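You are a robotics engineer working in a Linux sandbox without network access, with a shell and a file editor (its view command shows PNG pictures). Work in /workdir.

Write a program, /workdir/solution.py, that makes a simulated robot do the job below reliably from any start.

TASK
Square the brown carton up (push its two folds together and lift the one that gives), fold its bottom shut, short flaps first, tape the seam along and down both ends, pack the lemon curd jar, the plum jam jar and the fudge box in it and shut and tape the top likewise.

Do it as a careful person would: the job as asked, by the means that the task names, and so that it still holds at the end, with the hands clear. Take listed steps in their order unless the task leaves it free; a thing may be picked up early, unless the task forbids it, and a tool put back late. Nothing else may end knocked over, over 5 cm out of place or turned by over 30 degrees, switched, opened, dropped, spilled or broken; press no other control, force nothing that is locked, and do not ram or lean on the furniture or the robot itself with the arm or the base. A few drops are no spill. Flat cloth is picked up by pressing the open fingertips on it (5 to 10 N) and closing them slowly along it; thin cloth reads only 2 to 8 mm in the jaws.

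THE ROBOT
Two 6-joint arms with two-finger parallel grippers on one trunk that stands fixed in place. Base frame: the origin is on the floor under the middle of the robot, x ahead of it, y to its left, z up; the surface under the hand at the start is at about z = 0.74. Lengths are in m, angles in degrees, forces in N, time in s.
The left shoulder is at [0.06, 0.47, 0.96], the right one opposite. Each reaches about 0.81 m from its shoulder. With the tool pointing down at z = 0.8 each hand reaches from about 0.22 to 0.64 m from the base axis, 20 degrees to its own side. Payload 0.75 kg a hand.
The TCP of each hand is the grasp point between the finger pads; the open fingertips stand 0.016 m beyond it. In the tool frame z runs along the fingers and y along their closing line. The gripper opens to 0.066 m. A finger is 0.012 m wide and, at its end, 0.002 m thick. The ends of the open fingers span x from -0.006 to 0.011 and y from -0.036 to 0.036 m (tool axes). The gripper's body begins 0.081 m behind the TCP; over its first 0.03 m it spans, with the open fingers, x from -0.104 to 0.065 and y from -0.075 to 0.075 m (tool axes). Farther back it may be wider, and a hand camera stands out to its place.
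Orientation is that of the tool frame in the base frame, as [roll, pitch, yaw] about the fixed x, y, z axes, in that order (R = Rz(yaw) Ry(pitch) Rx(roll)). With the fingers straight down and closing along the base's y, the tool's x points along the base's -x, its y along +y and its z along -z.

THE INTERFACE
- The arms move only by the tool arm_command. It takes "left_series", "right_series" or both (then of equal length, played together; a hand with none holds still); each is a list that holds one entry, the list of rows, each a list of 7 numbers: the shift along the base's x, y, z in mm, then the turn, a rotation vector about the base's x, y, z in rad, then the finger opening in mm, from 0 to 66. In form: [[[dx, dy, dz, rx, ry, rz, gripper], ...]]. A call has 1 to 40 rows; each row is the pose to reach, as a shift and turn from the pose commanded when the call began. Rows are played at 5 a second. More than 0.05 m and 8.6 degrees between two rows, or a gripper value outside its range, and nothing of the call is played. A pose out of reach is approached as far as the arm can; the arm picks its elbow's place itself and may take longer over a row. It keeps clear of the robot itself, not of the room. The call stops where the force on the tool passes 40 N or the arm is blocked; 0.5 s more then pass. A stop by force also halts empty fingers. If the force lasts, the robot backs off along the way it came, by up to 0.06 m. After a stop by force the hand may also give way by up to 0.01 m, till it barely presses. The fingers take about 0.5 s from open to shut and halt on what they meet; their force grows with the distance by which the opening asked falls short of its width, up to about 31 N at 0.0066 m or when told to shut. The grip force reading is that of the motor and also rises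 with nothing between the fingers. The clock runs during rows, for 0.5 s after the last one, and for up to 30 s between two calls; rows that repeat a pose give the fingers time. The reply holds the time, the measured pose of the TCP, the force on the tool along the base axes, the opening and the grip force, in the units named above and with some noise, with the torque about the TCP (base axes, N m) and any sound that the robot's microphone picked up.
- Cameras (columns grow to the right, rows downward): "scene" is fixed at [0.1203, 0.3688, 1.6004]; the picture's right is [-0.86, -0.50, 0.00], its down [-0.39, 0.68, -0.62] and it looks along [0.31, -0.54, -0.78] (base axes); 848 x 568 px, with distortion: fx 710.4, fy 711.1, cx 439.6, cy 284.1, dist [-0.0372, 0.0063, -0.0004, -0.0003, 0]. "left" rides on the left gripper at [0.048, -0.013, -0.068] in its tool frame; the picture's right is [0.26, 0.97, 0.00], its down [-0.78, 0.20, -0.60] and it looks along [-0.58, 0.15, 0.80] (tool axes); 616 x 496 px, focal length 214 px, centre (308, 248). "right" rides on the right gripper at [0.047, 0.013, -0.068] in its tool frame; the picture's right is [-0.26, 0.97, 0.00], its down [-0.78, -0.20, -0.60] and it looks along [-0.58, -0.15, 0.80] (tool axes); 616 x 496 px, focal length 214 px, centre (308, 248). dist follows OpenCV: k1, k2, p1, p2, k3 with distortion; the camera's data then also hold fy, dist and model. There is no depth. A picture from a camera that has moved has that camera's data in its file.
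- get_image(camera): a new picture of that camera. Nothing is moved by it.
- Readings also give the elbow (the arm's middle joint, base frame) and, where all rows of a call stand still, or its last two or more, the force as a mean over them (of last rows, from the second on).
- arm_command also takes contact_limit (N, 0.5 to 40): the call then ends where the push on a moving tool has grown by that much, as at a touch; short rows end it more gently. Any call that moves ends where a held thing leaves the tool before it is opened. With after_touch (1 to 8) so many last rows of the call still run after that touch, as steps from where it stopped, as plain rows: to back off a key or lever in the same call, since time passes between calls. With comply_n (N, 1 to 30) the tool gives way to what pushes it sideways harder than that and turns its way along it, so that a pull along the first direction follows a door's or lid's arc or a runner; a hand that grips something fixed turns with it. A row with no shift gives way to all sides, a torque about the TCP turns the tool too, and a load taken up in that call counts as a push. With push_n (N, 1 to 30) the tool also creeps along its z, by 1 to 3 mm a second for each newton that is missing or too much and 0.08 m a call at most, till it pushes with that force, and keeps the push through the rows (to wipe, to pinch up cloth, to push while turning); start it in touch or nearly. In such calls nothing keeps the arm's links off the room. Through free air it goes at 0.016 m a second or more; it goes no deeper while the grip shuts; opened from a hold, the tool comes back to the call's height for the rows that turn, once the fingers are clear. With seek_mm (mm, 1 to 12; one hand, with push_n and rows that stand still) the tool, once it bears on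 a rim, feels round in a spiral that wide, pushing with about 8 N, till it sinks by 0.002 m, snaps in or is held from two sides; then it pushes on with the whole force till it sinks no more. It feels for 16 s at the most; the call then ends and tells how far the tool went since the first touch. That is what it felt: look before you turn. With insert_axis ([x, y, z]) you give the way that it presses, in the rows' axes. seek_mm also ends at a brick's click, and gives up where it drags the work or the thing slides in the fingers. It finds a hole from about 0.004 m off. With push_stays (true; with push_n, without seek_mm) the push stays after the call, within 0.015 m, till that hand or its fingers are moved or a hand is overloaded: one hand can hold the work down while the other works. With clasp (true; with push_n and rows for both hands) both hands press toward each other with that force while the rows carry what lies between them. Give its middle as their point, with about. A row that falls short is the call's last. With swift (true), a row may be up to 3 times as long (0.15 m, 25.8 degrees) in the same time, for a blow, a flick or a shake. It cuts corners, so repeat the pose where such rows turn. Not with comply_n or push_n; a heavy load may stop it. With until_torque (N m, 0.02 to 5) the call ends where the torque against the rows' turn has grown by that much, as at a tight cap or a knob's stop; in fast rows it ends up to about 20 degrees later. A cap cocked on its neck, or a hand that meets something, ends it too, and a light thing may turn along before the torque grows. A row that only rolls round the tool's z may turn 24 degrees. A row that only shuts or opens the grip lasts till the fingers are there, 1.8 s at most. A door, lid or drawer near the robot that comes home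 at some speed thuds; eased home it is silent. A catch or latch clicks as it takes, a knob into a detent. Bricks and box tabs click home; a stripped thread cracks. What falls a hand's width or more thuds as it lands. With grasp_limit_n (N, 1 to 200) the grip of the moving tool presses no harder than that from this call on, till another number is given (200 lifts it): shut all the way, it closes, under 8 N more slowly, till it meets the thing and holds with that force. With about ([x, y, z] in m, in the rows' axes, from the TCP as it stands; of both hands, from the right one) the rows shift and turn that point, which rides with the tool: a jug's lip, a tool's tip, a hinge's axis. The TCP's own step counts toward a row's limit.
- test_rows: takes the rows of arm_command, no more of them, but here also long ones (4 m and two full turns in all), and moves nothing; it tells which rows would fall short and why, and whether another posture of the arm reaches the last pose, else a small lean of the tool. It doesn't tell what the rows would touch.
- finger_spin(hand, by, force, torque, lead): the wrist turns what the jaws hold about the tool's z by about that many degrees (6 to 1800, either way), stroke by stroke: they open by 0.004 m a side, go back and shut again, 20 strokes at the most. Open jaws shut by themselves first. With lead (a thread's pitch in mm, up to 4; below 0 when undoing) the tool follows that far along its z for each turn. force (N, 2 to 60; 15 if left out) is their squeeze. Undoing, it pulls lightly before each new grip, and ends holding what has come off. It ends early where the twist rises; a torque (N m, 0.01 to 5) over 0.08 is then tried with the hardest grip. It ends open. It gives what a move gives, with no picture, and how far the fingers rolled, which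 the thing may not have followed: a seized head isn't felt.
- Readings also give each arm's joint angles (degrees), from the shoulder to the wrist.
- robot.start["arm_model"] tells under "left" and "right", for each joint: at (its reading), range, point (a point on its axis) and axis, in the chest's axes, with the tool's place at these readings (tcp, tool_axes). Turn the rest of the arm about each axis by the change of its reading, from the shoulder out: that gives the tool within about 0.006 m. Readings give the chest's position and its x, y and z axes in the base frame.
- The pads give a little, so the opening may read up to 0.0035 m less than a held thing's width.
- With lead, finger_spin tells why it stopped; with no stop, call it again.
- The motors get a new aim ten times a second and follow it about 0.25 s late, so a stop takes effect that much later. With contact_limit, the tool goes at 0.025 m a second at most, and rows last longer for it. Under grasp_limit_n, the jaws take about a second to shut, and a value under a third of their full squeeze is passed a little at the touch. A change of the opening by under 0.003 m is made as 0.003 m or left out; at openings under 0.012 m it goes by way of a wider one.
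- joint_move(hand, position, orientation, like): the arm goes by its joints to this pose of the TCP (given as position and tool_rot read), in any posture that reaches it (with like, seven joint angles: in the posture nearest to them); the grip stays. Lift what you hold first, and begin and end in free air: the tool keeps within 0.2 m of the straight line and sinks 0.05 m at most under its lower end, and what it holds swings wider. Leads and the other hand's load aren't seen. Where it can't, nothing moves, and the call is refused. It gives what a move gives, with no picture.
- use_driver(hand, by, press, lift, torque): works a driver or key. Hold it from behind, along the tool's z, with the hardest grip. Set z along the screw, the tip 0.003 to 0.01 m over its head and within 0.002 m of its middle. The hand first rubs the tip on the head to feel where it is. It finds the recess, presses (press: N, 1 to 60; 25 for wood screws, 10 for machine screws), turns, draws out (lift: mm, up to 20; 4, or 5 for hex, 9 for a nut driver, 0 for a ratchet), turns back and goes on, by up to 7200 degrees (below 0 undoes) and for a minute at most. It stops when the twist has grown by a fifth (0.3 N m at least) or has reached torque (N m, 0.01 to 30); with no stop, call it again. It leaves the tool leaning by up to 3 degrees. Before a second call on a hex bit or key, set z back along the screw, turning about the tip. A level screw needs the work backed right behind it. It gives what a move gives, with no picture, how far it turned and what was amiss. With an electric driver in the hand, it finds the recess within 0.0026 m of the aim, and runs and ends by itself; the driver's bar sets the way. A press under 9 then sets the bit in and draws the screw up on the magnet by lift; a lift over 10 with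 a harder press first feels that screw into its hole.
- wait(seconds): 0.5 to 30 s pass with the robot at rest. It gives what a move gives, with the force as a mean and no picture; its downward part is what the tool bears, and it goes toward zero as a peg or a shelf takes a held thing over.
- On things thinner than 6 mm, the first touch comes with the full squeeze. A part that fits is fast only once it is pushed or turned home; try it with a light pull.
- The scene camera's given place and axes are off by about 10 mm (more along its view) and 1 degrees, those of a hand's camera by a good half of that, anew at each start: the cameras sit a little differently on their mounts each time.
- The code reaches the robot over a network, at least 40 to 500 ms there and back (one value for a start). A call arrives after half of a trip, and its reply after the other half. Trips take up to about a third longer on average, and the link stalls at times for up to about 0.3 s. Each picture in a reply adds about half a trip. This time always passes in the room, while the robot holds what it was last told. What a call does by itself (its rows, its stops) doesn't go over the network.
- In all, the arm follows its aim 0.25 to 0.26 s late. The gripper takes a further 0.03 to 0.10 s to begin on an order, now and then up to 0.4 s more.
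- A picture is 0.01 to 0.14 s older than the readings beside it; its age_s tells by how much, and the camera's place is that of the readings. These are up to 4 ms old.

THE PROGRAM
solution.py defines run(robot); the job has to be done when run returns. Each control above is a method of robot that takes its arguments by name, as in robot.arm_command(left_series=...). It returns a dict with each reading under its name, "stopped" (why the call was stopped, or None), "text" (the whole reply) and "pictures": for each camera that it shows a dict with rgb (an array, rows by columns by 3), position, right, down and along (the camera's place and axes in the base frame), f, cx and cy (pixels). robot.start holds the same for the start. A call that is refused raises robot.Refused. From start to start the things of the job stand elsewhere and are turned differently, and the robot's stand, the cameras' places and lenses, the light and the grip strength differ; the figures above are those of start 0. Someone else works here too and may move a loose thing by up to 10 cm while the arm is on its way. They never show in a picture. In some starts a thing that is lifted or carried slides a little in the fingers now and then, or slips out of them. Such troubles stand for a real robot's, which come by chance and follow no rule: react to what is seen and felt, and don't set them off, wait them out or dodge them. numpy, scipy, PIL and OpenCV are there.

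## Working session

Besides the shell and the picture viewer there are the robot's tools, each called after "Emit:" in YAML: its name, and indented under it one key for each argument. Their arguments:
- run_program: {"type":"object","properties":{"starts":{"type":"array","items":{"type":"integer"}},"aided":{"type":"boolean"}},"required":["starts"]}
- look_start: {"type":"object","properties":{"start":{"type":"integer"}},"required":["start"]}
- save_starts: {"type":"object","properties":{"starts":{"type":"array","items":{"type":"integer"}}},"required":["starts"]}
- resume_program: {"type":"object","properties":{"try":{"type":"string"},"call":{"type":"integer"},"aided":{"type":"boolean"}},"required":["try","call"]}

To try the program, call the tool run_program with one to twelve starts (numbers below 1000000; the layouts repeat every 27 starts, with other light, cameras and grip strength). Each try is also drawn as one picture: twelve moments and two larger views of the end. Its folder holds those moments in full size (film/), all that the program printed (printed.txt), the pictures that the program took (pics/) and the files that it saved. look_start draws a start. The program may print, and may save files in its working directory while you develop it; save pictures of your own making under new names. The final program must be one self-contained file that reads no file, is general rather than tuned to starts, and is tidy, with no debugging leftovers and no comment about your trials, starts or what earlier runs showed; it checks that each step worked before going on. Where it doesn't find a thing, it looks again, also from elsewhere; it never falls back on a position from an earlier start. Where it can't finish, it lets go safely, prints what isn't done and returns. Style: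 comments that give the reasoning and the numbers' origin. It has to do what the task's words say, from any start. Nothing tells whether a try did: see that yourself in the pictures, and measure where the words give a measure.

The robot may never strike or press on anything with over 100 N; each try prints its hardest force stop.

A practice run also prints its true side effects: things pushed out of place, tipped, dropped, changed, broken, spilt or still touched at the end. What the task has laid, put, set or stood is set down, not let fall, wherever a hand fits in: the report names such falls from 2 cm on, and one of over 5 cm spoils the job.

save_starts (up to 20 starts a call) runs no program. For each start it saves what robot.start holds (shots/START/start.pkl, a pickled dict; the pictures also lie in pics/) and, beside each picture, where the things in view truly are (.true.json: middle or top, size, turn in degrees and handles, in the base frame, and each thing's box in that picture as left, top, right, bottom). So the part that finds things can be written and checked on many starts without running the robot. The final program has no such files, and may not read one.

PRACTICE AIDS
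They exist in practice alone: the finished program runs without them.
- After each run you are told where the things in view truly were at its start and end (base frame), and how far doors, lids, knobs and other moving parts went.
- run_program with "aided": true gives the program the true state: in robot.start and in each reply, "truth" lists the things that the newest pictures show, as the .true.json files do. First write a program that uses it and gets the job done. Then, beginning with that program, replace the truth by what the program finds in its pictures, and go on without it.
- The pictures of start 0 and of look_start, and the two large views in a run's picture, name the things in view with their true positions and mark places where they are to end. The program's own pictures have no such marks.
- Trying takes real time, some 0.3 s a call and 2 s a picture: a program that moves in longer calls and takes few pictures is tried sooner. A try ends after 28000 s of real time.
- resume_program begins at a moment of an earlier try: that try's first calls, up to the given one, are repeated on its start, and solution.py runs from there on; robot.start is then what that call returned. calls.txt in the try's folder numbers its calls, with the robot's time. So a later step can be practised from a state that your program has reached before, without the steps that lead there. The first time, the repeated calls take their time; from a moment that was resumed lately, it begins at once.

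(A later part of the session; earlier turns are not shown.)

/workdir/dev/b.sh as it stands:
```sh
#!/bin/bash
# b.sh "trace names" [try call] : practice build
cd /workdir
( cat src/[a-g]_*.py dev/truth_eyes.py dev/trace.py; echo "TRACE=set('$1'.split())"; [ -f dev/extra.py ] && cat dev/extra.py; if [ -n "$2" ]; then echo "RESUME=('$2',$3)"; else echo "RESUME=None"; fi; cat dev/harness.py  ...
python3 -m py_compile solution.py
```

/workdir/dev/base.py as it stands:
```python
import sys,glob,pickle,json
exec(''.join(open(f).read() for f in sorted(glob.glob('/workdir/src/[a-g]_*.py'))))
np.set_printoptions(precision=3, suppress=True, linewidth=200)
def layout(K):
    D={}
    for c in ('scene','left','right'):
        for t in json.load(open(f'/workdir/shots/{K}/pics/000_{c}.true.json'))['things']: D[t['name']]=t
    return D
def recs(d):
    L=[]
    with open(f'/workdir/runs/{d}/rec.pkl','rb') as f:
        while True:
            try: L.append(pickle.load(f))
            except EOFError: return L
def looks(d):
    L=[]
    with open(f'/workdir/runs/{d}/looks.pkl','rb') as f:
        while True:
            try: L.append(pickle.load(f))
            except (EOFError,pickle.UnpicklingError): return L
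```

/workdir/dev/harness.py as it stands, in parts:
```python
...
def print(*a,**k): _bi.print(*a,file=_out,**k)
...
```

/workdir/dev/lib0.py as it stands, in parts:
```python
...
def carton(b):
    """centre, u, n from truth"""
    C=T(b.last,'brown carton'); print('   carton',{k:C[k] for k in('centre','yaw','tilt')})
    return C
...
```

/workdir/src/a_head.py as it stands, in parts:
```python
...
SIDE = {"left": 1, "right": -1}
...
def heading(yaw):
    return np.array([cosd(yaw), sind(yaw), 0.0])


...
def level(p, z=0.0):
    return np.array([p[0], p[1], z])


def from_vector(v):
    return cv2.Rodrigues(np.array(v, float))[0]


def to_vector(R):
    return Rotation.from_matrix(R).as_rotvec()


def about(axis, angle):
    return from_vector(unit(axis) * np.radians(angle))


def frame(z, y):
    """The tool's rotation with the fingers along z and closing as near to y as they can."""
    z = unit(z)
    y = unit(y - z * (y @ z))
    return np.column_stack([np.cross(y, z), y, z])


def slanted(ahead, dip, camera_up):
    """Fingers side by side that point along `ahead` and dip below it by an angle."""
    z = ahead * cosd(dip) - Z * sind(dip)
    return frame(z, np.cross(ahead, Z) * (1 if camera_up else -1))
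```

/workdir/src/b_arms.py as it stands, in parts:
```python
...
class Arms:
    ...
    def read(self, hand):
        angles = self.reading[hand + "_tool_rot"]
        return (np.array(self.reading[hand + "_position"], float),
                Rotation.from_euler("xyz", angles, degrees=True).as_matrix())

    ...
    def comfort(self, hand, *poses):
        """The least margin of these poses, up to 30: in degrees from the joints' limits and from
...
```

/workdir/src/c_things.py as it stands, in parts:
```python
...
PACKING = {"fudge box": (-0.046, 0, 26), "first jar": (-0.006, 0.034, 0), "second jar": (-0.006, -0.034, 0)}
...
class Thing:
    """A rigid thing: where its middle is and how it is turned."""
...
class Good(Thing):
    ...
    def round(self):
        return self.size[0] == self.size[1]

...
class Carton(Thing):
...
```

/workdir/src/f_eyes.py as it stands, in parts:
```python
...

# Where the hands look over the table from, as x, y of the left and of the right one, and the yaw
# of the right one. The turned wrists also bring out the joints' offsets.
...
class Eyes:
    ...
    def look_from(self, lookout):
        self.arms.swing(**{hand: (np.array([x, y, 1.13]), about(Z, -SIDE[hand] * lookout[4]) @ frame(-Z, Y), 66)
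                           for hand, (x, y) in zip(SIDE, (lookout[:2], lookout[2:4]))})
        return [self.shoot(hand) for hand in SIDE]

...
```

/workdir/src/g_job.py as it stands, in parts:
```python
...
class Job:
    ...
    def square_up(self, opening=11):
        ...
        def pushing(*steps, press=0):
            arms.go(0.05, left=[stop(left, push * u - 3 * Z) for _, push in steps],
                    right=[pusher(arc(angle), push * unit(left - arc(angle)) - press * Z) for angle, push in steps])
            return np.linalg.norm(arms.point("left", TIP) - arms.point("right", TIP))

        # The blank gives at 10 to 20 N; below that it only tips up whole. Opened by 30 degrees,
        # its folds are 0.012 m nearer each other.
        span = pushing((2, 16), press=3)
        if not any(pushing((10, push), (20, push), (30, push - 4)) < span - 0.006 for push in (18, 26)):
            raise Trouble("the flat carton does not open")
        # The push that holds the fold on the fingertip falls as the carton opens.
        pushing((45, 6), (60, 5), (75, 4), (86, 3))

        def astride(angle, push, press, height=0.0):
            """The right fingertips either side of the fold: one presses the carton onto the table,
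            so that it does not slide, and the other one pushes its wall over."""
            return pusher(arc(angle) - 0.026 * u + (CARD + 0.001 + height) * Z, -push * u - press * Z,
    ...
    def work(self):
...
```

```bash
cd /workdir && python3 - <<'EOF'
s=open('src/f_eyes.py').read()
a=s.index('# Where the hands look over'); b=s.index('MATCH =')
s=s[:a]+'''# Where the left and the right hand look over the table from: x, y, the yaw that the camera faces
# and the fingers' dip. The turned wrists also bring out the joints' offsets.
LOOKOUTS = [((0.28, 0.12, -15, 90), (0.28, -0.36, 15, 90)), ((0.44, 0.15, 15, 70), (0.44, -0.4, -20, 75)),
            ((0.36, 0.02, -40, 75), (0.3, -0.74, 10, 90))]
'''+s[b:]
s=s.replace('''{hand: (np.array([x, y, 1.13]), about(Z, -SIDE[hand] * lookout[4]) @ frame(-Z, Y), 66)
                           for hand, (x, y) in zip(SIDE, (lookout[:2], lookout[2:4]))})''','''{hand: (np.array([x, y, 1.11]), slanted(heading(yaw), dip, False), 66)
                           for hand, (x, y, yaw, dip) in zip(SIDE, lookout)})''')
open('src/f_eyes.py','w').write(s)
EOF
cat > dev/dry.py <<'EOF'
# dry.py layouts... : kinematic dry run with a perfect robot and blind eyes
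exec(open('/workdir/dev/base.py').read())
import inspect,collections
class Mock:
    class Refused(Exception): pass
    def __init__(s,K):
        s.start=pickle.load(open(f'/workdir/shots/{K}/start.pkl','rb')); s.r={k:v for k,v in s.start.items() if k!='pictures'}; s.t=0; s.n=0; s.worst={}; s.q={}
    def arm_command(s,**kw):
        st=[f for f in inspect.stack(0) if isinstance(f.frame.f_locals.get('self'),(Worker,Job,Eyes))]; where='<'.join(f'{f.function}:{f.lineno}' for f in st[:2]); s.r=dict(s.r); s.n+=1
        for h in SIDE:
            if h+'_series' not in kw: continue
            p0=np.array(s.r[h+'_position']); R0=Rotation.from_euler('xyz',s.r[h+'_tool_rot'],degrees=True).as_matrix(); rows=np.array(kw[h+'_series'][0]); pp,Rp=p0,R0
            for row in rows:
                p,R=p0+row[:3]/1000,from_vector(row[3:6])@R0
                assert np.linalg.norm(p-pp)<0.0501 and np.linalg.norm(to_vector(R@Rp.T))<0.1501 and 0<=row[6]<=66,where
                pp,Rp=p,R; m=J.arms.comfort(h,(p,R))
                if m<5: s.worst[h[0]+' '+where]=round(min(m,s.worst.get(h[0]+' '+where,99)))
            w=row[6]
            if w==0 and 'grasp_limit_n' in kw: w=next((1000*J.eyes.goods[f.frame.f_locals['name']].width if f.function=='pick' else 21 for f in st if f.function in('pick','fetch_gun')),3); s.q[h]=w
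            elif w==0: w=s.q.get(h,0)
            else: s.q[h]=0
            s.r[h+'_position']=p; s.r[h+'_tool_rot']=Rotation.from_matrix(R).as_euler('xyz',degrees=True); s.r[h+'_gripper_width']=w/1000
        s.t+=len(rows)/5+0.7; s.r.update(text='heard: snap, rip',stopped=None,time=s.t); return s.r
    def wait(s,**kw): return s.r
    def get_image(s,camera): return {'pictures':{camera:None}}
class Blind(Eyes):
    def survey(s):
        for l in LOOKOUTS: s.look_from(l)
        D=layout(K)
        for n,t in zip(PACKING,('fudge box','lemon curd jar','plum jam jar')): s.goods[n]=Good(D[t]['centre'],D[t]['yaw'],D[t]['size'])
        t=D.get('red tape gun',{'centre':[0.5,-0.6,0.769],'yaw':0}); s.gun=Thing(t['centre'],t['yaw'])
        t=D['brown carton inside']; s.carton=Carton(level(np.array(t['top'])+0.042*heading(t['yaw']+90)+0.075*heading(t['yaw'])),t['yaw'])
    def box(s,state,*h): s.carton.state=state; s.carton.flaps=STATES[state][2]; s.carton.angle=STATES[state][1]; return s.carton
    def good(s,name,*a): return s.goods[name]
    def gun_on_table(s): return s.gun
    def gun_in_hand(s): pass
    def roller(s): return 0*Z
    def strip(s,*a): return 0
    def tape_on(s,*a): return 1
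    def look_over(s,*a): raise SystemExit
Eyes=Blind
_T0=Trouble
exec(open('/workdir/dev/dry_patch.py').read())
ALL=collections.defaultdict(list)
for K in (range(27) if sys.argv[1]=='all' else sys.argv[1:]):
    rob=Mock(K); J=Job(rob)
    try: J.work()
    except BaseException as e:
        import traceback; print(K,'FAILED',traceback.format_exc()[-500:] if not isinstance(e,SystemExit) else '')
    for k,v in rob.worst.items(): ALL[k].append((K,v))
    print(K,round(rob.t),rob.n,end='; ')
print()
for k,v in ALL.items(): print(k,v if len(v)<6 else (len(v),min(x[1] for x in v)))
EOF
cat > dev/dry_patch.py <<'EOF'
import re as _re
_src=open('/workdir/src/g2_former.py').read().replace('< span - 0.006','< span + 1').replace('abs(span() - half) > 0.01','False').replace('half = span()','pass')
exec(compile(_src,'former','exec'))
EOF
time python3 dev/dry.py all
```

```text
0 628 296; 1 614 296; 2 611 284; 3 587 271; 4 605 285; 5 596 283; 6 612 283; 7 614 284; 8 631 292; 9 607 284; 10 626 296; 11 639 296; 12 615 283; 13 631 296; 14 636 296; 15 632 296; 16 653 307; 17 597 284; 18 631 296; 19 609 283; 20 614 284; 21 631 296; 22 634 296; 23 634 296; 24 597 284; 25 580 271; 26 656 312; 
l look_from:829<work:1752 (27, 3)
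l draw_nearer:1101<clear_goods:1146 [(8, -7), (26, 1)]
l draw_nearer:1103<clear_goods:1146 [(8, -6), (26, 1)]
l draw_nearer:1105<clear_goods:1146 [(8, -8), (26, -7)]
l draw_nearer:1106<clear_goods:1146 [(8, -7), (26, -7)]
l pick:1044<move_good:1086 [(8, -2), (16, 5), (26, -2)]
r pack:1171<close_top:1731 [(25, 1)]
r pack:1172<close_top:1731 [(25, 1)]
real	0m55.126s
user	0m55.000s
sys	0m0.177s
```

```bash
cd /workdir && ls -la . src dev | head -120 && wc -l src/*.py && cat dev/b.sh && cat dev/tr
```

```text
.:
total 140
drwxr-xr-x 10 agent agent  4096 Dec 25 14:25 .
drwxr-xr-x 22 root  root   4096 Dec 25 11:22 ..
drwxr-xr-x  2 agent agent  4096 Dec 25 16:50 __pycache__
drwxr-xr-x  2 agent agent  4096 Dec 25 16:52 dev
drwxr-xr-x  2 agent agent  4096 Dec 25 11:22 pics
drwxr-xr-x 95 agent agent  4096 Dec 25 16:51 runs
drwxr-xr-x 29 agent agent  4096 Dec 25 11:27 shots
-rw-r--r--  1 agent agent 98768 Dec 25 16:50 solution.py
drwxr-xr-x  2 agent agent  4096 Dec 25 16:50 src
drwxr-xr-x  3 agent agent  4096 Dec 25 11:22 start0
drwxr-xr-x  2 agent agent  4096 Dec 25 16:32 v

dev:
total 280
drwxr-xr-x  2 agent agent  4096 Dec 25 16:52 .
drwxr-xr-x 10 agent agent  4096 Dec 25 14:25 ..
-rw-r--r--  1 agent agent   322 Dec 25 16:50 b.sh
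-rw-r--r--  1 agent agent   737 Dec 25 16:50 base.py
-rw-r--r--  1 agent agent   448 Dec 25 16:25 c1.py
-rw-r--r--  1 agent agent  3770 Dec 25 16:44 c10.py
-rw-r--r--  1 agent agent   576 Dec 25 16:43 c11.py
-rw-r--r--  1 agent agent  1227 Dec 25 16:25 c2.py
-rw-r--r--  1 agent agent  1814 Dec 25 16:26 c3.py
-rw-r--r--  1 agent agent   877 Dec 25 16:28 c4.py
-rw-r--r--  1 agent agent  1277 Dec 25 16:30 c5.py
-rw-r--r--  1 agent agent  1331 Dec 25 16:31 c6.py
-rw-r--r--  1 agent agent  1459 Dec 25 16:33 c7.py
-rw-r--r--  1 agent agent  1629 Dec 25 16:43 c8.py
-rw-r--r--  1 agent agent   569 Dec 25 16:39 c9.py
-rw-r--r--  1 agent agent   571 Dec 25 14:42 calls.py
-rw-r--r--  1 agent agent  3199 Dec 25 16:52 dry.py
-rw-r--r--  1 agent agent   215 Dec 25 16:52 dry_patch.py
-rw-r--r--  1 agent agent  1490 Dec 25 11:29 e1.py
-rw-r--r--  1 agent agent  1529 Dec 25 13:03 e10.py
-rw-r--r--  1 agent agent  2273 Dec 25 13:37 e11.py
-rw-r--r--  1 agent agent  1562 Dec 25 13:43 e12.py
-rw-r--r--  1 agent agent  1838 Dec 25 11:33 e2.py
-rw-r--r--  1 agent agent  2481 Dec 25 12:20 e3.py
-rw-r--r--  1 agent agent   828 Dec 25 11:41 e4.py
-rw-r--r--  1 agent agent  3019 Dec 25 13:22 e5.py
-rw-r--r--  1 agent agent  1969 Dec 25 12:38 e6.py
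-rw-r--r--  1 agent agent  2167 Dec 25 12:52 e7.py
-rw-r--r--  1 agent agent  2477 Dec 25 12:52 e7_straddle.py
-rw-r--r--  1 agent agent  2940 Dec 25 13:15 e8.py
-rw-r--r--  1 agent agent  2446 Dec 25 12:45 e9.py
-rw-r--r--  1 agent agent  5219 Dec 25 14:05 f1.py
-rw-r--r--  1 agent agent   733 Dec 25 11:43 fitk.py
-rw-r--r--  1 agent agent  3131 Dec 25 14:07 g1.py
-rw-r--r--  1 agent agent  2445 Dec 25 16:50 harness.py
-rwxr-xr-x  1 agent agent    58 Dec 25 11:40 last.sh
-rw-r--r--  1 agent agent  9515 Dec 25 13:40 lib0.py
-rw-r--r--  1 agent agent   551 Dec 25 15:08 lk.py
-rw-r--r--  1 agent agent   409 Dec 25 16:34 lm.py
-rwxr-xr-x  1 agent agent   205 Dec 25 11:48 mk.sh
-rw-r--r--  1 agent agent  3025 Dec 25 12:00 mock.py
-rw-r--r--  1 agent agent   631 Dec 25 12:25 mockr.py
-rw-r--r--  1 agent agent   901 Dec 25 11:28 mont.py
-rw-r--r--  1 agent agent 39906 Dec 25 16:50 old_job.py
-rw-r--r--  1 agent agent  1258 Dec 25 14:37 plan.py
-rw-r--r--  1 agent agent   126 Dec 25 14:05 r.sh
-rwxr-xr-x  1 agent agent   363 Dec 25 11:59 see.sh
-rw-r--r--  1 agent agent  6042 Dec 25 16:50 spy.py
-rw-r--r--  1 agent agent   899 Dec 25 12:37 top.py
-rw-r--r--  1 agent agent   126 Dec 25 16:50 tr
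-rw-r--r--  1 agent agent  1859 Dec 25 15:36 trace.py
-rw-r--r--  1 agent agent  5515 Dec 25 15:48 truth_eyes.py
-rw-r--r--  1 agent agent   514 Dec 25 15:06 tt.py
-rw-r--r--  1 agent agent  2634 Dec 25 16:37 vis.py
-rw-r--r--  1 agent agent   555 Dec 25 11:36 viz.py
-rw-r--r--  1 agent agent   564 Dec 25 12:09 zoom.py

src:
total 120
drwxr-xr-x  2 agent agent  4096 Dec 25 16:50 .
drwxr-xr-x 10 agent agent  4096 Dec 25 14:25 ..
-rw-r--r--  1 agent agent  2165 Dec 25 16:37 a_head.py
-rw-r--r--  1 agent agent 11411 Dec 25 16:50 b_arms.py
-rw-r--r--  1 agent agent  3346 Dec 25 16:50 c_things.py
-rw-r--r--  1 agent agent 12787 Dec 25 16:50 d_fit.py
-rw-r--r--  1 agent agent  4930 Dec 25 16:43 e_shapes.py
-rw-r--r--  1 agent agent 12291 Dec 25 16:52 f_eyes.py
-rw-r--r--  1 agent agent 11679 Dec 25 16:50 g1_goods.py
-rw-r--r--  1 agent agent 11950 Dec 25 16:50 g2_former.py
-rw-r--r--  1 agent agent  8328 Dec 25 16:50 g3_folder.py
-rw-r--r--  1 agent agent  9047 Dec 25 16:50 g4_taper.py
-rw-r--r--  1 agent agent  2226 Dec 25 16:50 g5_job.py
   84 src/a_head.py
  236 src/b_arms.py
   82 src/c_things.py
  208 src/d_fit.py
   98 src/e_shapes.py
  234 src/f_eyes.py
  242 src/g1_goods.py
  204 src/g2_former.py
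  136 src/g3_folder.py
  181 src/g4_taper.py
   64 src/g5_job.py
 1769 total
#!/bin/bash
# b.sh "trace names" [try call] : practice build
cd /workdir
( cat src/[a-g]*.py dev/spy.py; echo "TRACE=set('$1'.split())"; [ -f dev/extra.py ] && cat dev/extra.py; if [ -n "$2" ]; then echo "RESUME=('$2',$3)"; else echo "RESUME=None"; fi; cat dev/harness.py ) > solution.py
python3 -m py_compile solution.py
pics slide_flat square_up quarter_turn crease shut_bottom shut_top tape pack spread_long_flaps draw_nearer turn_to_work_place
```

```bash
cd /workdir && cat src/a_head.py src/b_arms.py
```

```text
"""Square up a flat carton, tape its bottom, pack three goods, and tape its top.

The order of work:
  1. The goods wait on the free table beyond the tape gun, so that both hands have room.
  2. The flat carton is slid to where both arms reach its folds, and squared up.
  3. It is stood bottom up; the bottom is shut, short flaps first, and taped.
  4. It is turned over and packed; the top is shut and taped, and the gun is put back.

Lengths are in m, angles in degrees, forces in N and finger openings in mm. A pose is
(position, rotation matrix). For the carton, u runs along its length and n = Z x u.
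"""
import copy
import itertools
import re

import cv2
import numpy as np
from numpy.lib.stride_tricks import sliding_window_view
from scipy.spatial.transform import Rotation

X, Y, Z = np.eye(3)
TABLE = 0.74
SIDE = {"left": 1, "right": -1}


class Trouble(Exception):
    """A step did not work out. Whoever catches this looks again and retries, or gives up."""


# ---------------------------------------------------------------- geometry

def cosd(angle):
    return np.cos(np.radians(angle))


def sind(angle):
    return np.sin(np.radians(angle))


def unit(v):
    return np.asarray(v, float) / np.linalg.norm(v)


def heading(yaw):
    return np.array([cosd(yaw), sind(yaw), 0.0])


def yaw_of(v):
    return np.degrees(np.arctan2(v[1], v[0]))


def wrap(angle, period=360):
    return (angle + period / 2) % period - period / 2


def level(p, z=0.0):
    return np.array([p[0], p[1], z])


def from_vector(v):
    return cv2.Rodrigues(np.array(v, float))[0]


def to_vector(R):
    return Rotation.from_matrix(R).as_rotvec()


def about(axis, angle):
    return from_vector(unit(axis) * np.radians(angle))


def frame(z, y):
    """The tool's rotation with the fingers along z and closing as near to y as they can."""
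    z = unit(z)
    y = unit(y - z * (y @ z))
    return np.column_stack([np.cross(y, z), y, z])


def slanted(ahead, dip, camera_up):
    """Fingers side by side that point along `ahead` and dip below it by an angle."""
    z = ahead * cosd(dip) - Z * sind(dip)
    return frame(z, np.cross(ahead, Z) * (1 if camera_up else -1))


# ---------------------------------------------------------------- the arms

# The links, from robot.start["arm_model"]. The third joint does not exist on these arms.
UPPER_ARM, FOREARM, HAND = np.array([0.06, 0, 0.3]), 0.3, 0.1997
JOINTS = [0, 1, 3, 4, 5, 6]
LOW, HIGH = np.array([[-175, -104, 2, -175, -105, -175], [175, 70, 178, 175, 126, 175]])
# Joint stiffness in N m/rad, from how far the readings trail the command under known loads.
STIFFNESS = np.array([68, 140, 250, 40, 55, 5.0])
# Points on the fingertips' ends, in tool axes: their middle, their rubber pad, and their edge
# on the side away from the camera, which is slippery.
TIP, PAD, EDGE = np.array([[0.0025, 0, 0.016], [0, 0, 0.016], [-0.006, 0, 0.016]])
# The pads' ends grip card only while the fingers lean between -12 and 20 degrees off its normal.
GRIPPING = 6


def shoulder(hand):
    return np.array([0.06, 0.47 * SIDE[hand], 0.96])


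def forward(hand, q):
    mirror = -SIDE[hand]
    waist = about(Z, mirror * q[0])
    forearm = waist @ about(Y, q[1] + q[3])
    R = forearm @ about(Z, mirror * q[4]) @ about(Y, q[5]) @ about(Z, mirror * q[6])
    elbow = shoulder(hand) + waist @ about(Y, q[1]) @ UPPER_ARM
    return elbow + FOREARM * forearm[:, 2] + HAND * R[:, 2], R


def inverse(hand, p, R):
    """The joint angles for a pose, with the elbow up and the wrist bent forward."""
    w = p - HAND * R[:, 2] - shoulder(hand)
    upper = np.linalg.norm(UPPER_ARM)
    bend = (w @ w - upper ** 2 - FOREARM ** 2) / (2 * upper * FOREARM)
    if abs(bend) > 1:
        raise Trouble(f"the {hand} hand cannot reach {np.round(p, 2)}")
    elbow, offset = np.degrees(np.arccos(bend)), yaw_of(UPPER_ARM[[2, 0]])
    lift = (yaw_of([w[2], np.hypot(w[0], w[1])]) - offset
            - yaw_of([upper + FOREARM * bend, FOREARM * sind(elbow)]))
    W = (about(Z, yaw_of(w)) @ about(Y, lift + elbow + offset)).T @ R
    mirror = -SIDE[hand]
    return np.array([mirror * yaw_of(w), lift, 0, elbow + offset, mirror * yaw_of(W[:, 2]),
                     np.degrees(np.arccos(np.clip(W[2, 2], -1, 1))),
                     mirror * yaw_of([-W[2, 0], W[2, 1]])])


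def jacobian(hand, p, R):
    """The shift and turn of the tool for a degree of each joint."""
    q = inverse(hand, p, R)
    nudged = [forward(hand, q + 0.01 * np.eye(7)[joint]) for joint in JOINTS]
    return np.array([np.r_[p1 - p, to_vector(R1 @ R.T)] for p1, R1 in nudged]).T / 0.01


def loaded(hand, p, R, force, moment=(0, 0, 0)):
    """The pose to command so that the soft joints push with this force when the tool is at p."""
    q, torque = inverse(hand, p, R), np.degrees(np.r_[force, moment] @ jacobian(hand, p, R))
    q[JOINTS] += np.degrees(torque / STIFFNESS)
    return forward(hand, q)


def touching(hand, point, R, tip, force=(0, 0, 0)):
    """The pose that puts a point of the fingers on `point`, pushing with a force."""
    return loaded(hand, point - R @ tip, R, np.array(force, float))


def raised(pose, height):
    return pose[0] + height * Z, pose[1]


def swung(hand, pose, yaw):
    """The pose turned with the arm's waist, until the arm points at this yaw."""
    turn = about(Z, yaw - yaw_of(pose[0] - HAND * pose[1][:, 2] - shoulder(hand)))
    return shoulder(hand) + turn @ (pose[0] - shoulder(hand)), turn @ pose[1]


def together(steps):
    """A list of {hand: pose} as {hand: list of poses}."""
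    return {hand: [step[hand] for step in steps] for hand in steps[0]}


class Arms:
    """Moves the hands to poses in the room.

    The hands truly lie some millimetres and degrees from where they are read. Most of that is
    a constant offset of each joint, which the pictures reveal bit by bit; `error` is the rest,
    as last seen or felt. Every command makes up for both.
    """

    def __init__(self, robot):
        self.robot = robot
        self.reading = robot.start
        self.command = {hand: self.read(hand) for hand in SIDE}
        self.opening = {hand: min(66, self.width(hand)) for hand in SIDE}
        self.offsets = {hand: np.zeros(7) for hand in SIDE}
        self.error = {hand: (np.zeros(3), np.eye(3)) for hand in SIDE}
        self.holding = dict.fromkeys(SIDE, 0)    # the force that each hand was told to grip with
        self.sounds = []

    def read(self, hand):
        angles = self.reading[hand + "_tool_rot"]
        return (np.array(self.reading[hand + "_position"], float),
                Rotation.from_euler("xyz", angles, degrees=True).as_matrix())

    def width(self, hand):
        return 1000 * self.reading[hand + "_gripper_width"]

    def by_offsets(self, hand, pose):
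        return forward(hand, inverse(hand, *pose) + self.offsets[hand])

    def in_room(self, hand, pose):
        (shift, turn), (p, R) = self.error[hand], self.by_offsets(hand, pose)
        return p + shift, turn @ R

    def as_read(self, hand, pose):
        shift, turn = self.error[hand]
        return forward(hand, inverse(hand, pose[0] - shift, turn.T @ pose[1]) - self.offsets[hand])

    def comfort(self, hand, *poses):
        """The least margin of these poses, up to 30: in degrees from the joints' limits and from
        the straight wrist, where the arm stalls, and in steps of 2 mm from the arm's full stretch
        (0.606 m from shoulder to wrist). A margin of 10 is enough to work with."""
        margins = [30]
        for p, R, *_ in poses:
            margins.append((0.605 - np.linalg.norm(p - HAND * R[:, 2] - shoulder(hand))) / 0.002)
            if margins[-1] > 0:
                q = (inverse(hand, p, R) - self.offsets[hand])[JOINTS]
                margins += [q[4] - 8, *np.minimum(q - LOW, HIGH - q)]
        return min(margins)

    def correct(self, hand, miss):
        """Takes note that the hand truly is this far from where it was reckoned to be."""
        shift, turn = self.error[hand]
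        self.error[hand] = shift + miss, turn

    def pose(self, hand):
        """Where the hand has got to."""
        return self.in_room(hand, self.read(hand))

    def point(self, hand, tip):
        """Where a point of the hand, given in tool axes, has got to."""
        p, R = self.pose(hand)
        return p + R @ tip

    def aim(self, hand):
        """Where the hand was last told to go."""
        return self.in_room(hand, self.command[hand])

    def go(self, speed=0.2, turn=40, hold=0, **ways):
        """Moves the named hands in straight lines through poses, which may have the finger
        opening as a third entry. `hold` repeats the last row, to give the fingers time."""
        ways = {hand: way if isinstance(way, list) else [way] for hand, way in ways.items()}
        rows = {hand: [(*self.command[hand], self.opening[hand])] for hand in ways}
        for i in range(max(map(len, ways.values()))):
            legs = {}
            for hand, way in ways.items():
                goal, (p0, R0, opening) = way[min(i, len(way) - 1)], rows[hand][-1]
                p1, R1 = self.as_read(hand, goal)
                legs[hand] = p0, R0, p1 - p0, to_vector(R1 @ R0.T), (*goal, opening)[2]
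            seconds = max(max(np.linalg.norm(leg[2]) / speed,
                              np.degrees(np.linalg.norm(leg[3])) / turn) for leg in legs.values())
            count = max(1, int(np.ceil(5 * seconds - 1e-6)))
            for hand, (p0, R0, shift, spin, opening) in legs.items():
                rows[hand] += [(p0 + f * shift, from_vector(f * spin) @ R0, opening)
                               for f in np.arange(1, count + 1) / count]
        rows = {hand: way[1:] + way[-1:] * hold for hand, way in rows.items()}
        for first in range(0, max(map(len, rows.values())), 40):
            self.play({hand: way[first:first + 40] for hand, way in rows.items()})

    def play(self, rows, **series):
        for hand, way in rows.items():
            p0, R0 = self.command[hand]
            series[hand + "_series"] = [[np.r_[1000 * (p - p0), to_vector(R @ R0.T), opening].tolist()
                                         for p, R, opening in way]]
        try:
            self.reading = self.robot.arm_command(**series)
        except self.robot.Refused as refusal:
            raise Trouble(f"a move was refused: {refusal}")
        for hand, way in rows.items():
            self.command[hand], self.opening[hand] = way[-1][:2], way[-1][2]
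        text = self.reading["text"]
        for line in text.splitlines():
            if line.startswith("heard:"):
                self.sounds += line[6:].replace(",", " ").split()
        stop = self.reading["stopped"]
        if stop or "out of reach" in text:
            # The robot then takes the measured poses as the commanded ones.
            self.command = {hand: self.read(hand) for hand in SIDE}
            if not stop or "left the tool" not in stop or any(self.holding.values()):
                raise Trouble(stop or "a pose was out of reach")
            # Only a flap has got away from between the fingers, as it should.
            done = int(re.search(r"row (\d+)", stop)[1])
            self.play({hand: way[done:] or way[-1:] for hand, way in rows.items()})

    def swing(self, **goals):
        """Moves through free air joint by joint, which keeps clear of the straight wrist and
        of the joints' limits. The tool never dips below the lower end of its way."""
        ends = {hand: (inverse(hand, *self.aim(hand)), inverse(hand, *goal[:2]))
                for hand, goal in goals.items()}
        count = int(max(np.abs(q1 - q0).max() for q0, q1 in ends.values()) / 12) + 1
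        ways = {}
        for hand, (q0, q1) in ends.items():
            floor = min(self.aim(hand)[0][2], goals[hand][0][2])
            poses = [forward(hand, q0 + (q1 - q0) * (i + 1) / count) for i in range(count)]
            ways[hand] = [(level(p, max(p[2], floor)), R, *goals[hand][2:]) for p, R in poses]
        self.go(speed=0.245, turn=42.5, **ways)

    def settle(self, rounds=2, **goals):
        """Takes out what friction and weight leave between the command and the hand."""
        for _ in range(rounds):
            miss = {hand: goal[0] - self.pose(hand)[0] for hand, goal in goals.items()}
            if max(np.linalg.norm(m) for m in miss.values()) < 0.002:
                break
            self.go(speed=0.05, **{hand: (self.aim(hand)[0] + miss[hand], *goal[1:])
                                   for hand, goal in goals.items()})

    def shift(self, speed=0.15, **shifts):
        if shifts:
            self.go(speed, **{hand: (self.aim(hand)[0] + shift, self.aim(hand)[1])
                              for hand, shift in shifts.items()})

    def rise(self, height, hands=SIDE):
        """Lifts the hands that are below this height straight up to it."""
        gaps = {hand: height - self.aim(hand)[0][2] for hand in hands}
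        self.shift(**{hand: gap * Z for hand, gap in gaps.items() if gap > 0.005})

    def grip(self, hand, force=200):
        """Shuts the fingers, with no more than this force."""
        self.play({hand: [(*self.command[hand], 0)] * 3}, grasp_limit_n=force)
        self.holding[hand] = force

    def release(self, hand, opening=66):
        force, self.holding[hand] = self.holding[hand], 0
        self.play({hand: [(*self.command[hand], opening)] * 3})
        if 0 < force < 200:    # the limit is lifted only once the fingers are off the thing
            self.play({hand: [(*self.command[hand], opening)]}, grasp_limit_n=200)
```

```bash
cd /workdir && cat src/c_things.py src/d_fit.py
```

```text
# ---------------------------------------------------------------- the things

# The carton, from hinge to hinge, and the height of its upper long hinges when it stands on its
# top flaps or on its taped bottom. The short flaps hinge one thickness of card lower.
LENGTH, WIDTH, WALL, FLAP, CARD = 0.21, 0.15, 0.096, 0.076, 0.0035
SLOTS = 0.001, 0.006    # how much narrower than their walls the long and the short flaps are
BOTTOM_UP, UPRIGHT = 0.9125, 0.837
SHORT_MOMENT, LONG_MOMENT = 0.14, 0.22    # N m to fold a flap, from the wrists' readings
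# Each good's place in the carton for the TCP, along and across, and how far the tool is tipped.
PACKING = {"fudge box": (-0.046, 0, 26), "first jar": (-0.006, 0.034, 0), "second jar": (-0.006, -0.034, 0)}
JAR, FUDGE, GUN_HEIGHT = (0.053, 0.053, 0.064), (0.09, 0.05, 0.035), TABLE + 0.029
FUDGE_GRIP = 10    # N: the card box bears about 25 N, less than the fingers' full squeeze
# The gun's axes: x from handle to roller, z up as it lies on the table, from its middle.
GUN_GRIP, ROLLER = np.array([-0.05, -0.0174, -0.004]), np.array([0.141, -0.05, 0])
ROLL, ROLLER_RADIUS, TAPE = (0.0305, 0.009), 0.0125, 0.048
GUN_WEIGHT, PAD_STIFFNESS = 5, 14    # N, and N m/rad with which the pads resist its twisting


class Thing:
    """A rigid thing: where its middle is and how it is turned."""

    def __init__(self, centre, axes, size=(0, 0, 0)):
        self.size = np.array(size, float)
        self.move_to(centre, axes)

    def move_to(self, centre, axes):
        """`axes` is a rotation matrix, or the yaw of a thing that is level."""
        self.centre = np.array(centre, float)
        self.axes = about(Z, axes) if np.isscalar(axes) else axes
        self.yaw = yaw_of(self.axes[:, 0])
        self.u, self.n = heading(self.yaw), heading(self.yaw + 90)
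        self.values = *self.centre[:2], self.yaw

    def turn_from(self, other):
        return wrap(self.yaw - other.yaw)

    def carry(self, before, pose):
        """Where a pose goes when it rides along from the thing `before` to this one."""
        turn = self.axes @ before.axes.T
        return self.centre + turn @ (pose[0] - before.centre), turn @ pose[1]


class Good(Thing):
    @property
    def round(self):
        return self.size[0] == self.size[1]

    @property
    def width(self):
        return self.size[1]

    @property
    def top(self):
        return self.centre[2] + self.size[2] / 2

    @property
    def packed(self):
        return self.top - self.size[2] > TABLE + CARD

    def closing_yaws(self):
        return range(0, 360, 15) if self.round else (self.yaw + 90, self.yaw - 90)

    def turn_from(self, other):
        return 0 if self.round else wrap(self.yaw - other.yaw, 180)


class Carton(Thing):
    """Its centre is on the table, under the middle of its four walls."""

    state, angle, flaps = "flat", 2, (0, 0, 0, 0)

    def expect(self, state, centre, yaw):
        """Takes note of what a step should have done; the next look tells whether it did."""
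        self.state = state
        self.move_to(centre, yaw)

    def distance(self, place):
        """How far a place on the table is from the flat blank."""
        local = self.axes.T @ (level(place) - level(self.centre))
        return np.linalg.norm(np.maximum(np.abs(local) - ((LENGTH + WIDTH) / 2, WALL / 2 + FLAP, 0), 0))



# ---------------------------------------------------------------- fitting shapes to pictures

# How much a pixel looks like a thing, from 0 to 1, given r = log(red / green) and
# y = log(green / blue) less those of the table. The things' own (r, y) are noted beside them.
COLOURS = {
    "card": lambda r, y: np.where((r > 0.36) | (r < -0.1) | (y > 3 * np.abs(r) + 0.12) | (y < r - 0.15),
                                  np.nan, (r + y / 2 - 0.1) / 0.2),    # 0.19, 0.25; the rest may hide it
    "tape": lambda r, y: np.minimum((r + y / 4 - 0.28) / 0.22, y / 0.3),                    # 0.40, 0.85
    "gun": lambda r, y: (r + y / 4 - 0.22) / 0.2,                                           # tape, or red
    "red": lambda r, y: (r - y / 2 - 0.25) / 0.3,                                           # 1.05, 0.10
    "gold": lambda r, y: np.minimum((y - 2.3 * np.abs(r)) / 0.3, (y - 0.15) / 0.4),         # 0.22, 0.90
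    "teal": lambda r, y: (-r - 0.04) / 0.14,                                                # -0.23, 0.02
}
NEAR = 0.01    # shapes are cut off this far in front of the lens


class View:
    """A hand camera's picture, with the pose that the hand was read to have.

    `pose` is where the hand is reckoned to be. The columns of `joint_slack` are the likely ways,
    as shift and turn, in which the joints' offsets put it off that; `slack` is how far it may
    be off beyond those, in m and rad.
    """

    def __init__(self, hand, picture, read, mount, white):
        self.hand, self.read, self.mount = hand, read, mount
        self.pose, self.joint_slack, self.slack = read, 0, (0, 0)
        self.focal, self.middle = picture["f"], np.array([picture["cx"], picture["cy"]]) - 0.5
        self.rgb = picture["rgb"].astype(np.float32)
        log = np.log(cv2.GaussianBlur(self.rgb, (0, 0), 0.8) + 4) - np.log(white + 4).astype(np.float32)
        self.r, self.y, self.light = log[..., 0] - log[..., 1], log[..., 1] - log[..., 2], np.exp(log[..., 0])
        self.fields = {}

    def field(self, colour):
        """How much each pixel has a colour. It is NaN on the dark grey robot, which may hide a
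        thing, and wherever it is too dark to tell."""
        if colour == "dark":
            return np.clip((0.62 - self.light) / 0.25, 0, 1)
        if colour not in self.fields:
            grey = np.hypot(self.r, self.y) < 0.25
            self.fields[colour] = np.where(self.light < np.where(grey, 0.36, 0.12), 0 if colour == "tape" else np.nan,
                                           np.clip(COLOURS[colour](self.r, self.y), 0, 1)).astype(np.float32)
        return self.fields[colour]

    def ignore(self, part):
        """Blanks out what a convex part, given in tool axes, hides."""
        pixels = self.pixels((part - self.mount[0]) @ self.mount[1])
        cv2.fillConvexPoly(self.light, cv2.convexHull(pixels.astype(np.int32)), 0)

    def camera(self):
        p, R = self.pose
        return p + R @ self.mount[0], R @ self.mount[1]

    def local(self, points):
        eye, axes = self.camera()
        return (points - eye) @ axes

    def pixels(self, local):
        return self.middle + self.focal * local[:, :2] / np.maximum(local[:, 2:], NEAR)

    def shows(self, colour, points):
        """How much each point has a colour in the picture; NaN where that cannot be seen."""
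        local = self.local(points)
        return np.where(local[:, 2] > NEAR, self.sample(self.field(colour), self.pixels(local)[None])[0], np.nan)

    @staticmethod
    def sample(image, pixels):
        return cv2.remap(image, pixels.astype(np.float32), None, cv2.INTER_LINEAR, borderValue=(np.nan,) * 3)

    def outline(self, parts, shown):
        """Points on the outline of convex parts, where it belongs to the first `shown` of them:
        each as a mix of all their corners, and with its outward direction in the picture."""
        corners = self.local(np.vstack(parts))
        every, covered = np.eye(len(corners)), np.zeros(self.rgb.shape[:2], np.float32)
        mixes, normals, first = [every[:0]], [np.zeros((0, 2))], 0
        for number, part in enumerate(parts):
            mix, first = every[first:first + len(part)], first + len(part)
            depth = mix @ corners[:, 2]
            i, j = np.nonzero((depth > NEAR)[:, None] & (depth <= NEAR))
            cut = ((depth[i] - NEAR) / (depth[i] - depth[j]))[:, None]
            mix = np.vstack([mix[depth > NEAR], (1 - cut) * mix[i] + cut * mix[j]])
            if len(mix) < 3:
                continue
            pixels = self.pixels(mix @ corners)
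            hull = cv2.convexHull(pixels.astype(np.float32), returnPoints=False)[:, 0]
            cv2.fillConvexPoly(covered, np.round(16 * pixels[hull]).astype(np.int32), 1, shift=4)
            for a, b in zip(hull, np.roll(hull, -1)) if number < shown else ():
                # A point every 3 mm or so, and closer on what is right before the lens.
                step = np.clip(0.04 * (mix[[a, b]] @ corners[:, 2]).max(), 0.001, 0.003)
                count = int(np.linalg.norm((mix[b] - mix[a]) @ corners) / step) + 1
                mixes.append(mix[a] + ((np.arange(count) + 0.5) / count)[:, None] * (mix[b] - mix[a]))
                normals.append(np.tile(unit((pixels[b] - pixels[a])[::-1] * (1, -1)), (count, 1)))
        mixes, normals = np.vstack(mixes), np.vstack(normals)
        if not len(mixes):
            return mixes, normals
        pixels = self.pixels(mixes @ corners)
        outer = (self.sample(covered, pixels[:, None] + np.array([[2.0], [4.0]]) * normals[:, None]) < 0.5).all(axis=1)
        return mixes[outer], normals[outer]

    def edges(self, colour, pixels, normals, reach):
        """How far along its normal from each pixel the colour ends, if within reach; else NaN.
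        Also tells where both sides of the pixel can be seen at all."""
        window = int(np.clip(reach / 4, 2, 6))
        steps = np.arange(-reach - window - 1, reach + window + 2)
        line = pixels[:, None] + steps[:, None] * normals[:, None]
        runs = sliding_window_view(self.sample(self.field(colour), line), window, axis=1).mean(axis=2)
        drop = runs[:, :2 * reach + 1] - runs[:, -2 * reach - 1:]
        offsets = np.arange(-reach, reach + 1)
        best = (np.nan_to_num(drop) - 0.3 * np.abs(offsets) / reach).argmax(axis=1)
        rows = np.arange(len(best))
        # The colour scales are not linear, so the exact place is where the raw picture is steepest.
        steep = np.nan_to_num(np.diff(self.sample(self.rgb, line), axis=1) ** 2).sum(axis=2) + 1
        around = np.arange(-2, 2)
        weight = steep[rows[:, None], (best + window + 1)[:, None] + around]
        place = offsets[best] + weight @ (around + 0.5) / weight.sum(axis=1)
        return np.where(np.nan_to_num(drop[rows, best]) > 0.35, place, np.nan), np.isfinite(drop[:, reach])


class Fit:
    """A shape fitted to its outline in some views, together with the hands' errors.

    `shape(values)` gives layers, each as a colour, convex parts of that colour, and parts that
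    may hide them. `spread` says how far each value may be from its guess. The outline is first
    sought within `reach` pixels.
    """

    def __init__(self, shape, guess, spread, views, reach):
        self.views = views = [copy.copy(view) for view in views]
        guess, spread, starts = np.array(guess, float), np.array(spread, float), [view.pose for view in views]
        # The unknowns, in units of their spreads: the values, both arms' joint offsets, and
        # what is left of each view's error.
        count, size = len(guess), len(guess) + 12 + 6 * len(views)
        slacks = np.zeros((len(views), 6, size))
        for i, view in enumerate(views):
            slacks[i, :, count:count + 12] = view.joint_slack
            slacks[i, :, count + 12 + 6 * i:count + 18 + 6 * i] = np.diag(np.repeat(view.slack, 3))
        state = np.zeros(size)
        for reach in [max(3, int(reach * 0.7 ** max(0, i - 1))) for i in range(4 + int(2 * np.log(reach)))]:
            layers = shape(guess + spread * state[:count])
            changed = [shape(guess + spread * state[:count] + 0.01 * change) for change in np.diag(spread)]
            found, self.tally = [np.zeros((0, size + 2))], np.zeros((len(views), 2), int)
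            for k, (colour, parts, hiding) in enumerate(layers):
                corners = np.vstack(parts + hiding)
                moves = np.array([np.vstack(other[k][1] + other[k][2]) - corners for other in changed]) / 0.01
                for view, slack, tally in zip(views, slacks, self.tally):
                    found.append(self.compare(view, slack, tally, colour, parts, hiding, moves, reach))
            found = np.vstack(found)
            rows, misses, noises, step = found[:, :-2], found[:, -2], found[:, -1], np.zeros(size)
            for share in (2, 1, 0.5, 0.3, 0.2):    # points that do not follow the others lose their say
                weight = 1 / (noises ** 2 + reach ** 2 / 10) / (1 + ((misses - rows @ step) / (1 + share * reach)) ** 2) ** 2
                covariance = np.linalg.inv(rows.T * weight @ rows + np.eye(size))
                step = covariance @ (rows.T * weight @ misses - state)
            state += step
            for view, (p, R), off in zip(views, starts, slacks @ state):
                view.pose = p + off[:3], from_vector(off[3:]) @ R
        self.values, self.doubt = guess + spread * state[:count], spread * np.sqrt(np.diag(covariance)[:count])
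        self.joints = state[count:count + 12], covariance[count:count + 12, count:count + 12]
        self.confirmed, plain = self.tally.sum(axis=0)
        # The score is the share of the outline that was confirmed, less something for how far the
        # unknowns had to go: each view accounts for about 4 of that surprise. The 10 keeps a few
        # chance points from making a match.
        self.surprise = state @ state
        self.score = self.confirmed / (plain + 10) - (self.surprise / (20 + 25 * len(views))) ** 2

    @staticmethod
    def compare(view, slack, tally, colour, parts, hiding, moves, reach):
        """For each point of the outline that has an edge near it: how the unknowns move it along
        its normal, how far off the edge is, and the noise of that, all in pixels. Adds to the
        tally how many points were confirmed, and how many were in plain sight."""
        mixes, normals = view.outline(parts + hiding, len(parts))
        if not len(mixes):
            return np.zeros((0, slack.shape[1] + 2))
        points = mixes @ np.vstack(parts + hiding)
        local = view.local(points)
        miss, plain = view.edges(colour, view.pixels(local), normals, reach)
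        found, scale = np.isfinite(miss), view.focal / local[:, 2]
        close = np.nan_to_num(np.abs(miss), nan=99) < 2 + 0.001 * scale
        tally += close.sum(), (close | plain).sum()
        slope = np.c_[normals, -(normals * local[:, :2]).sum(axis=1) / local[:, 2]] * scale[:, None] @ view.camera()[1].T
        rows = -np.c_[slope, np.cross(points - view.pose[0], slope)] @ slack
        rows[:, :len(moves)] = ((mixes @ moves) * slope).sum(axis=2).T
        # Half a pixel and half a millimetre, but as if an outline held only 20 such findings,
        # since neighbouring points share their faults.
        noise = (0.5 + 0.0005 * scale) * np.sqrt(max(1, found.sum() / 20))
        return np.c_[rows, miss, noise][found]


def search(shape, guess, views, radius, turn):
    """Rough places for a shape whose first values are x, y and yaw, within a radius and a turn
    of the guess: those where the most of it falls on its colours. Yields the best first."""
    layers, middle = shape(guess), level(guess)
    step = max(0.008, np.ptp(np.vstack(layers[0][1]), axis=0).max() / 20)
    xy = np.mgrid[-radius:radius:step, -radius:radius:step, 0:1].reshape(3, -1).T
    yaws = np.arange(-(turn // 10), turn // 10 + 1) * 10
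    scores = np.zeros((len(yaws), len(xy)))
    for colour, parts, _ in layers:
        inner = np.vstack([part.mean(axis=0) + f * (part[::len(part) // 8] - part.mean(axis=0))[:8]
                           for part in parts for f in (0.5, 0.9)])
        for view in views:
            for score, yaw in zip(scores, yaws):
                points = middle + xy[:, None] + (inner - middle) @ about(Z, yaw).T
                pixels = view.pixels(view.local(points.reshape(-1, 3))).reshape(len(xy), -1, 2)
                score += np.nan_to_num(view.sample(view.field(colour), pixels)).mean(axis=1)
    while scores.max() > 0.1:
        k, i = np.unravel_index(scores.argmax(), scores.shape)
        yield np.r_[guess[:2] + xy[i, :2], guess[2] + yaws[k], guess[3:]]
        scores[np.ix_(np.abs(yaws - yaws[k]) < 25, np.linalg.norm(xy - xy[i], axis=1) < 0.04)] = 0
```

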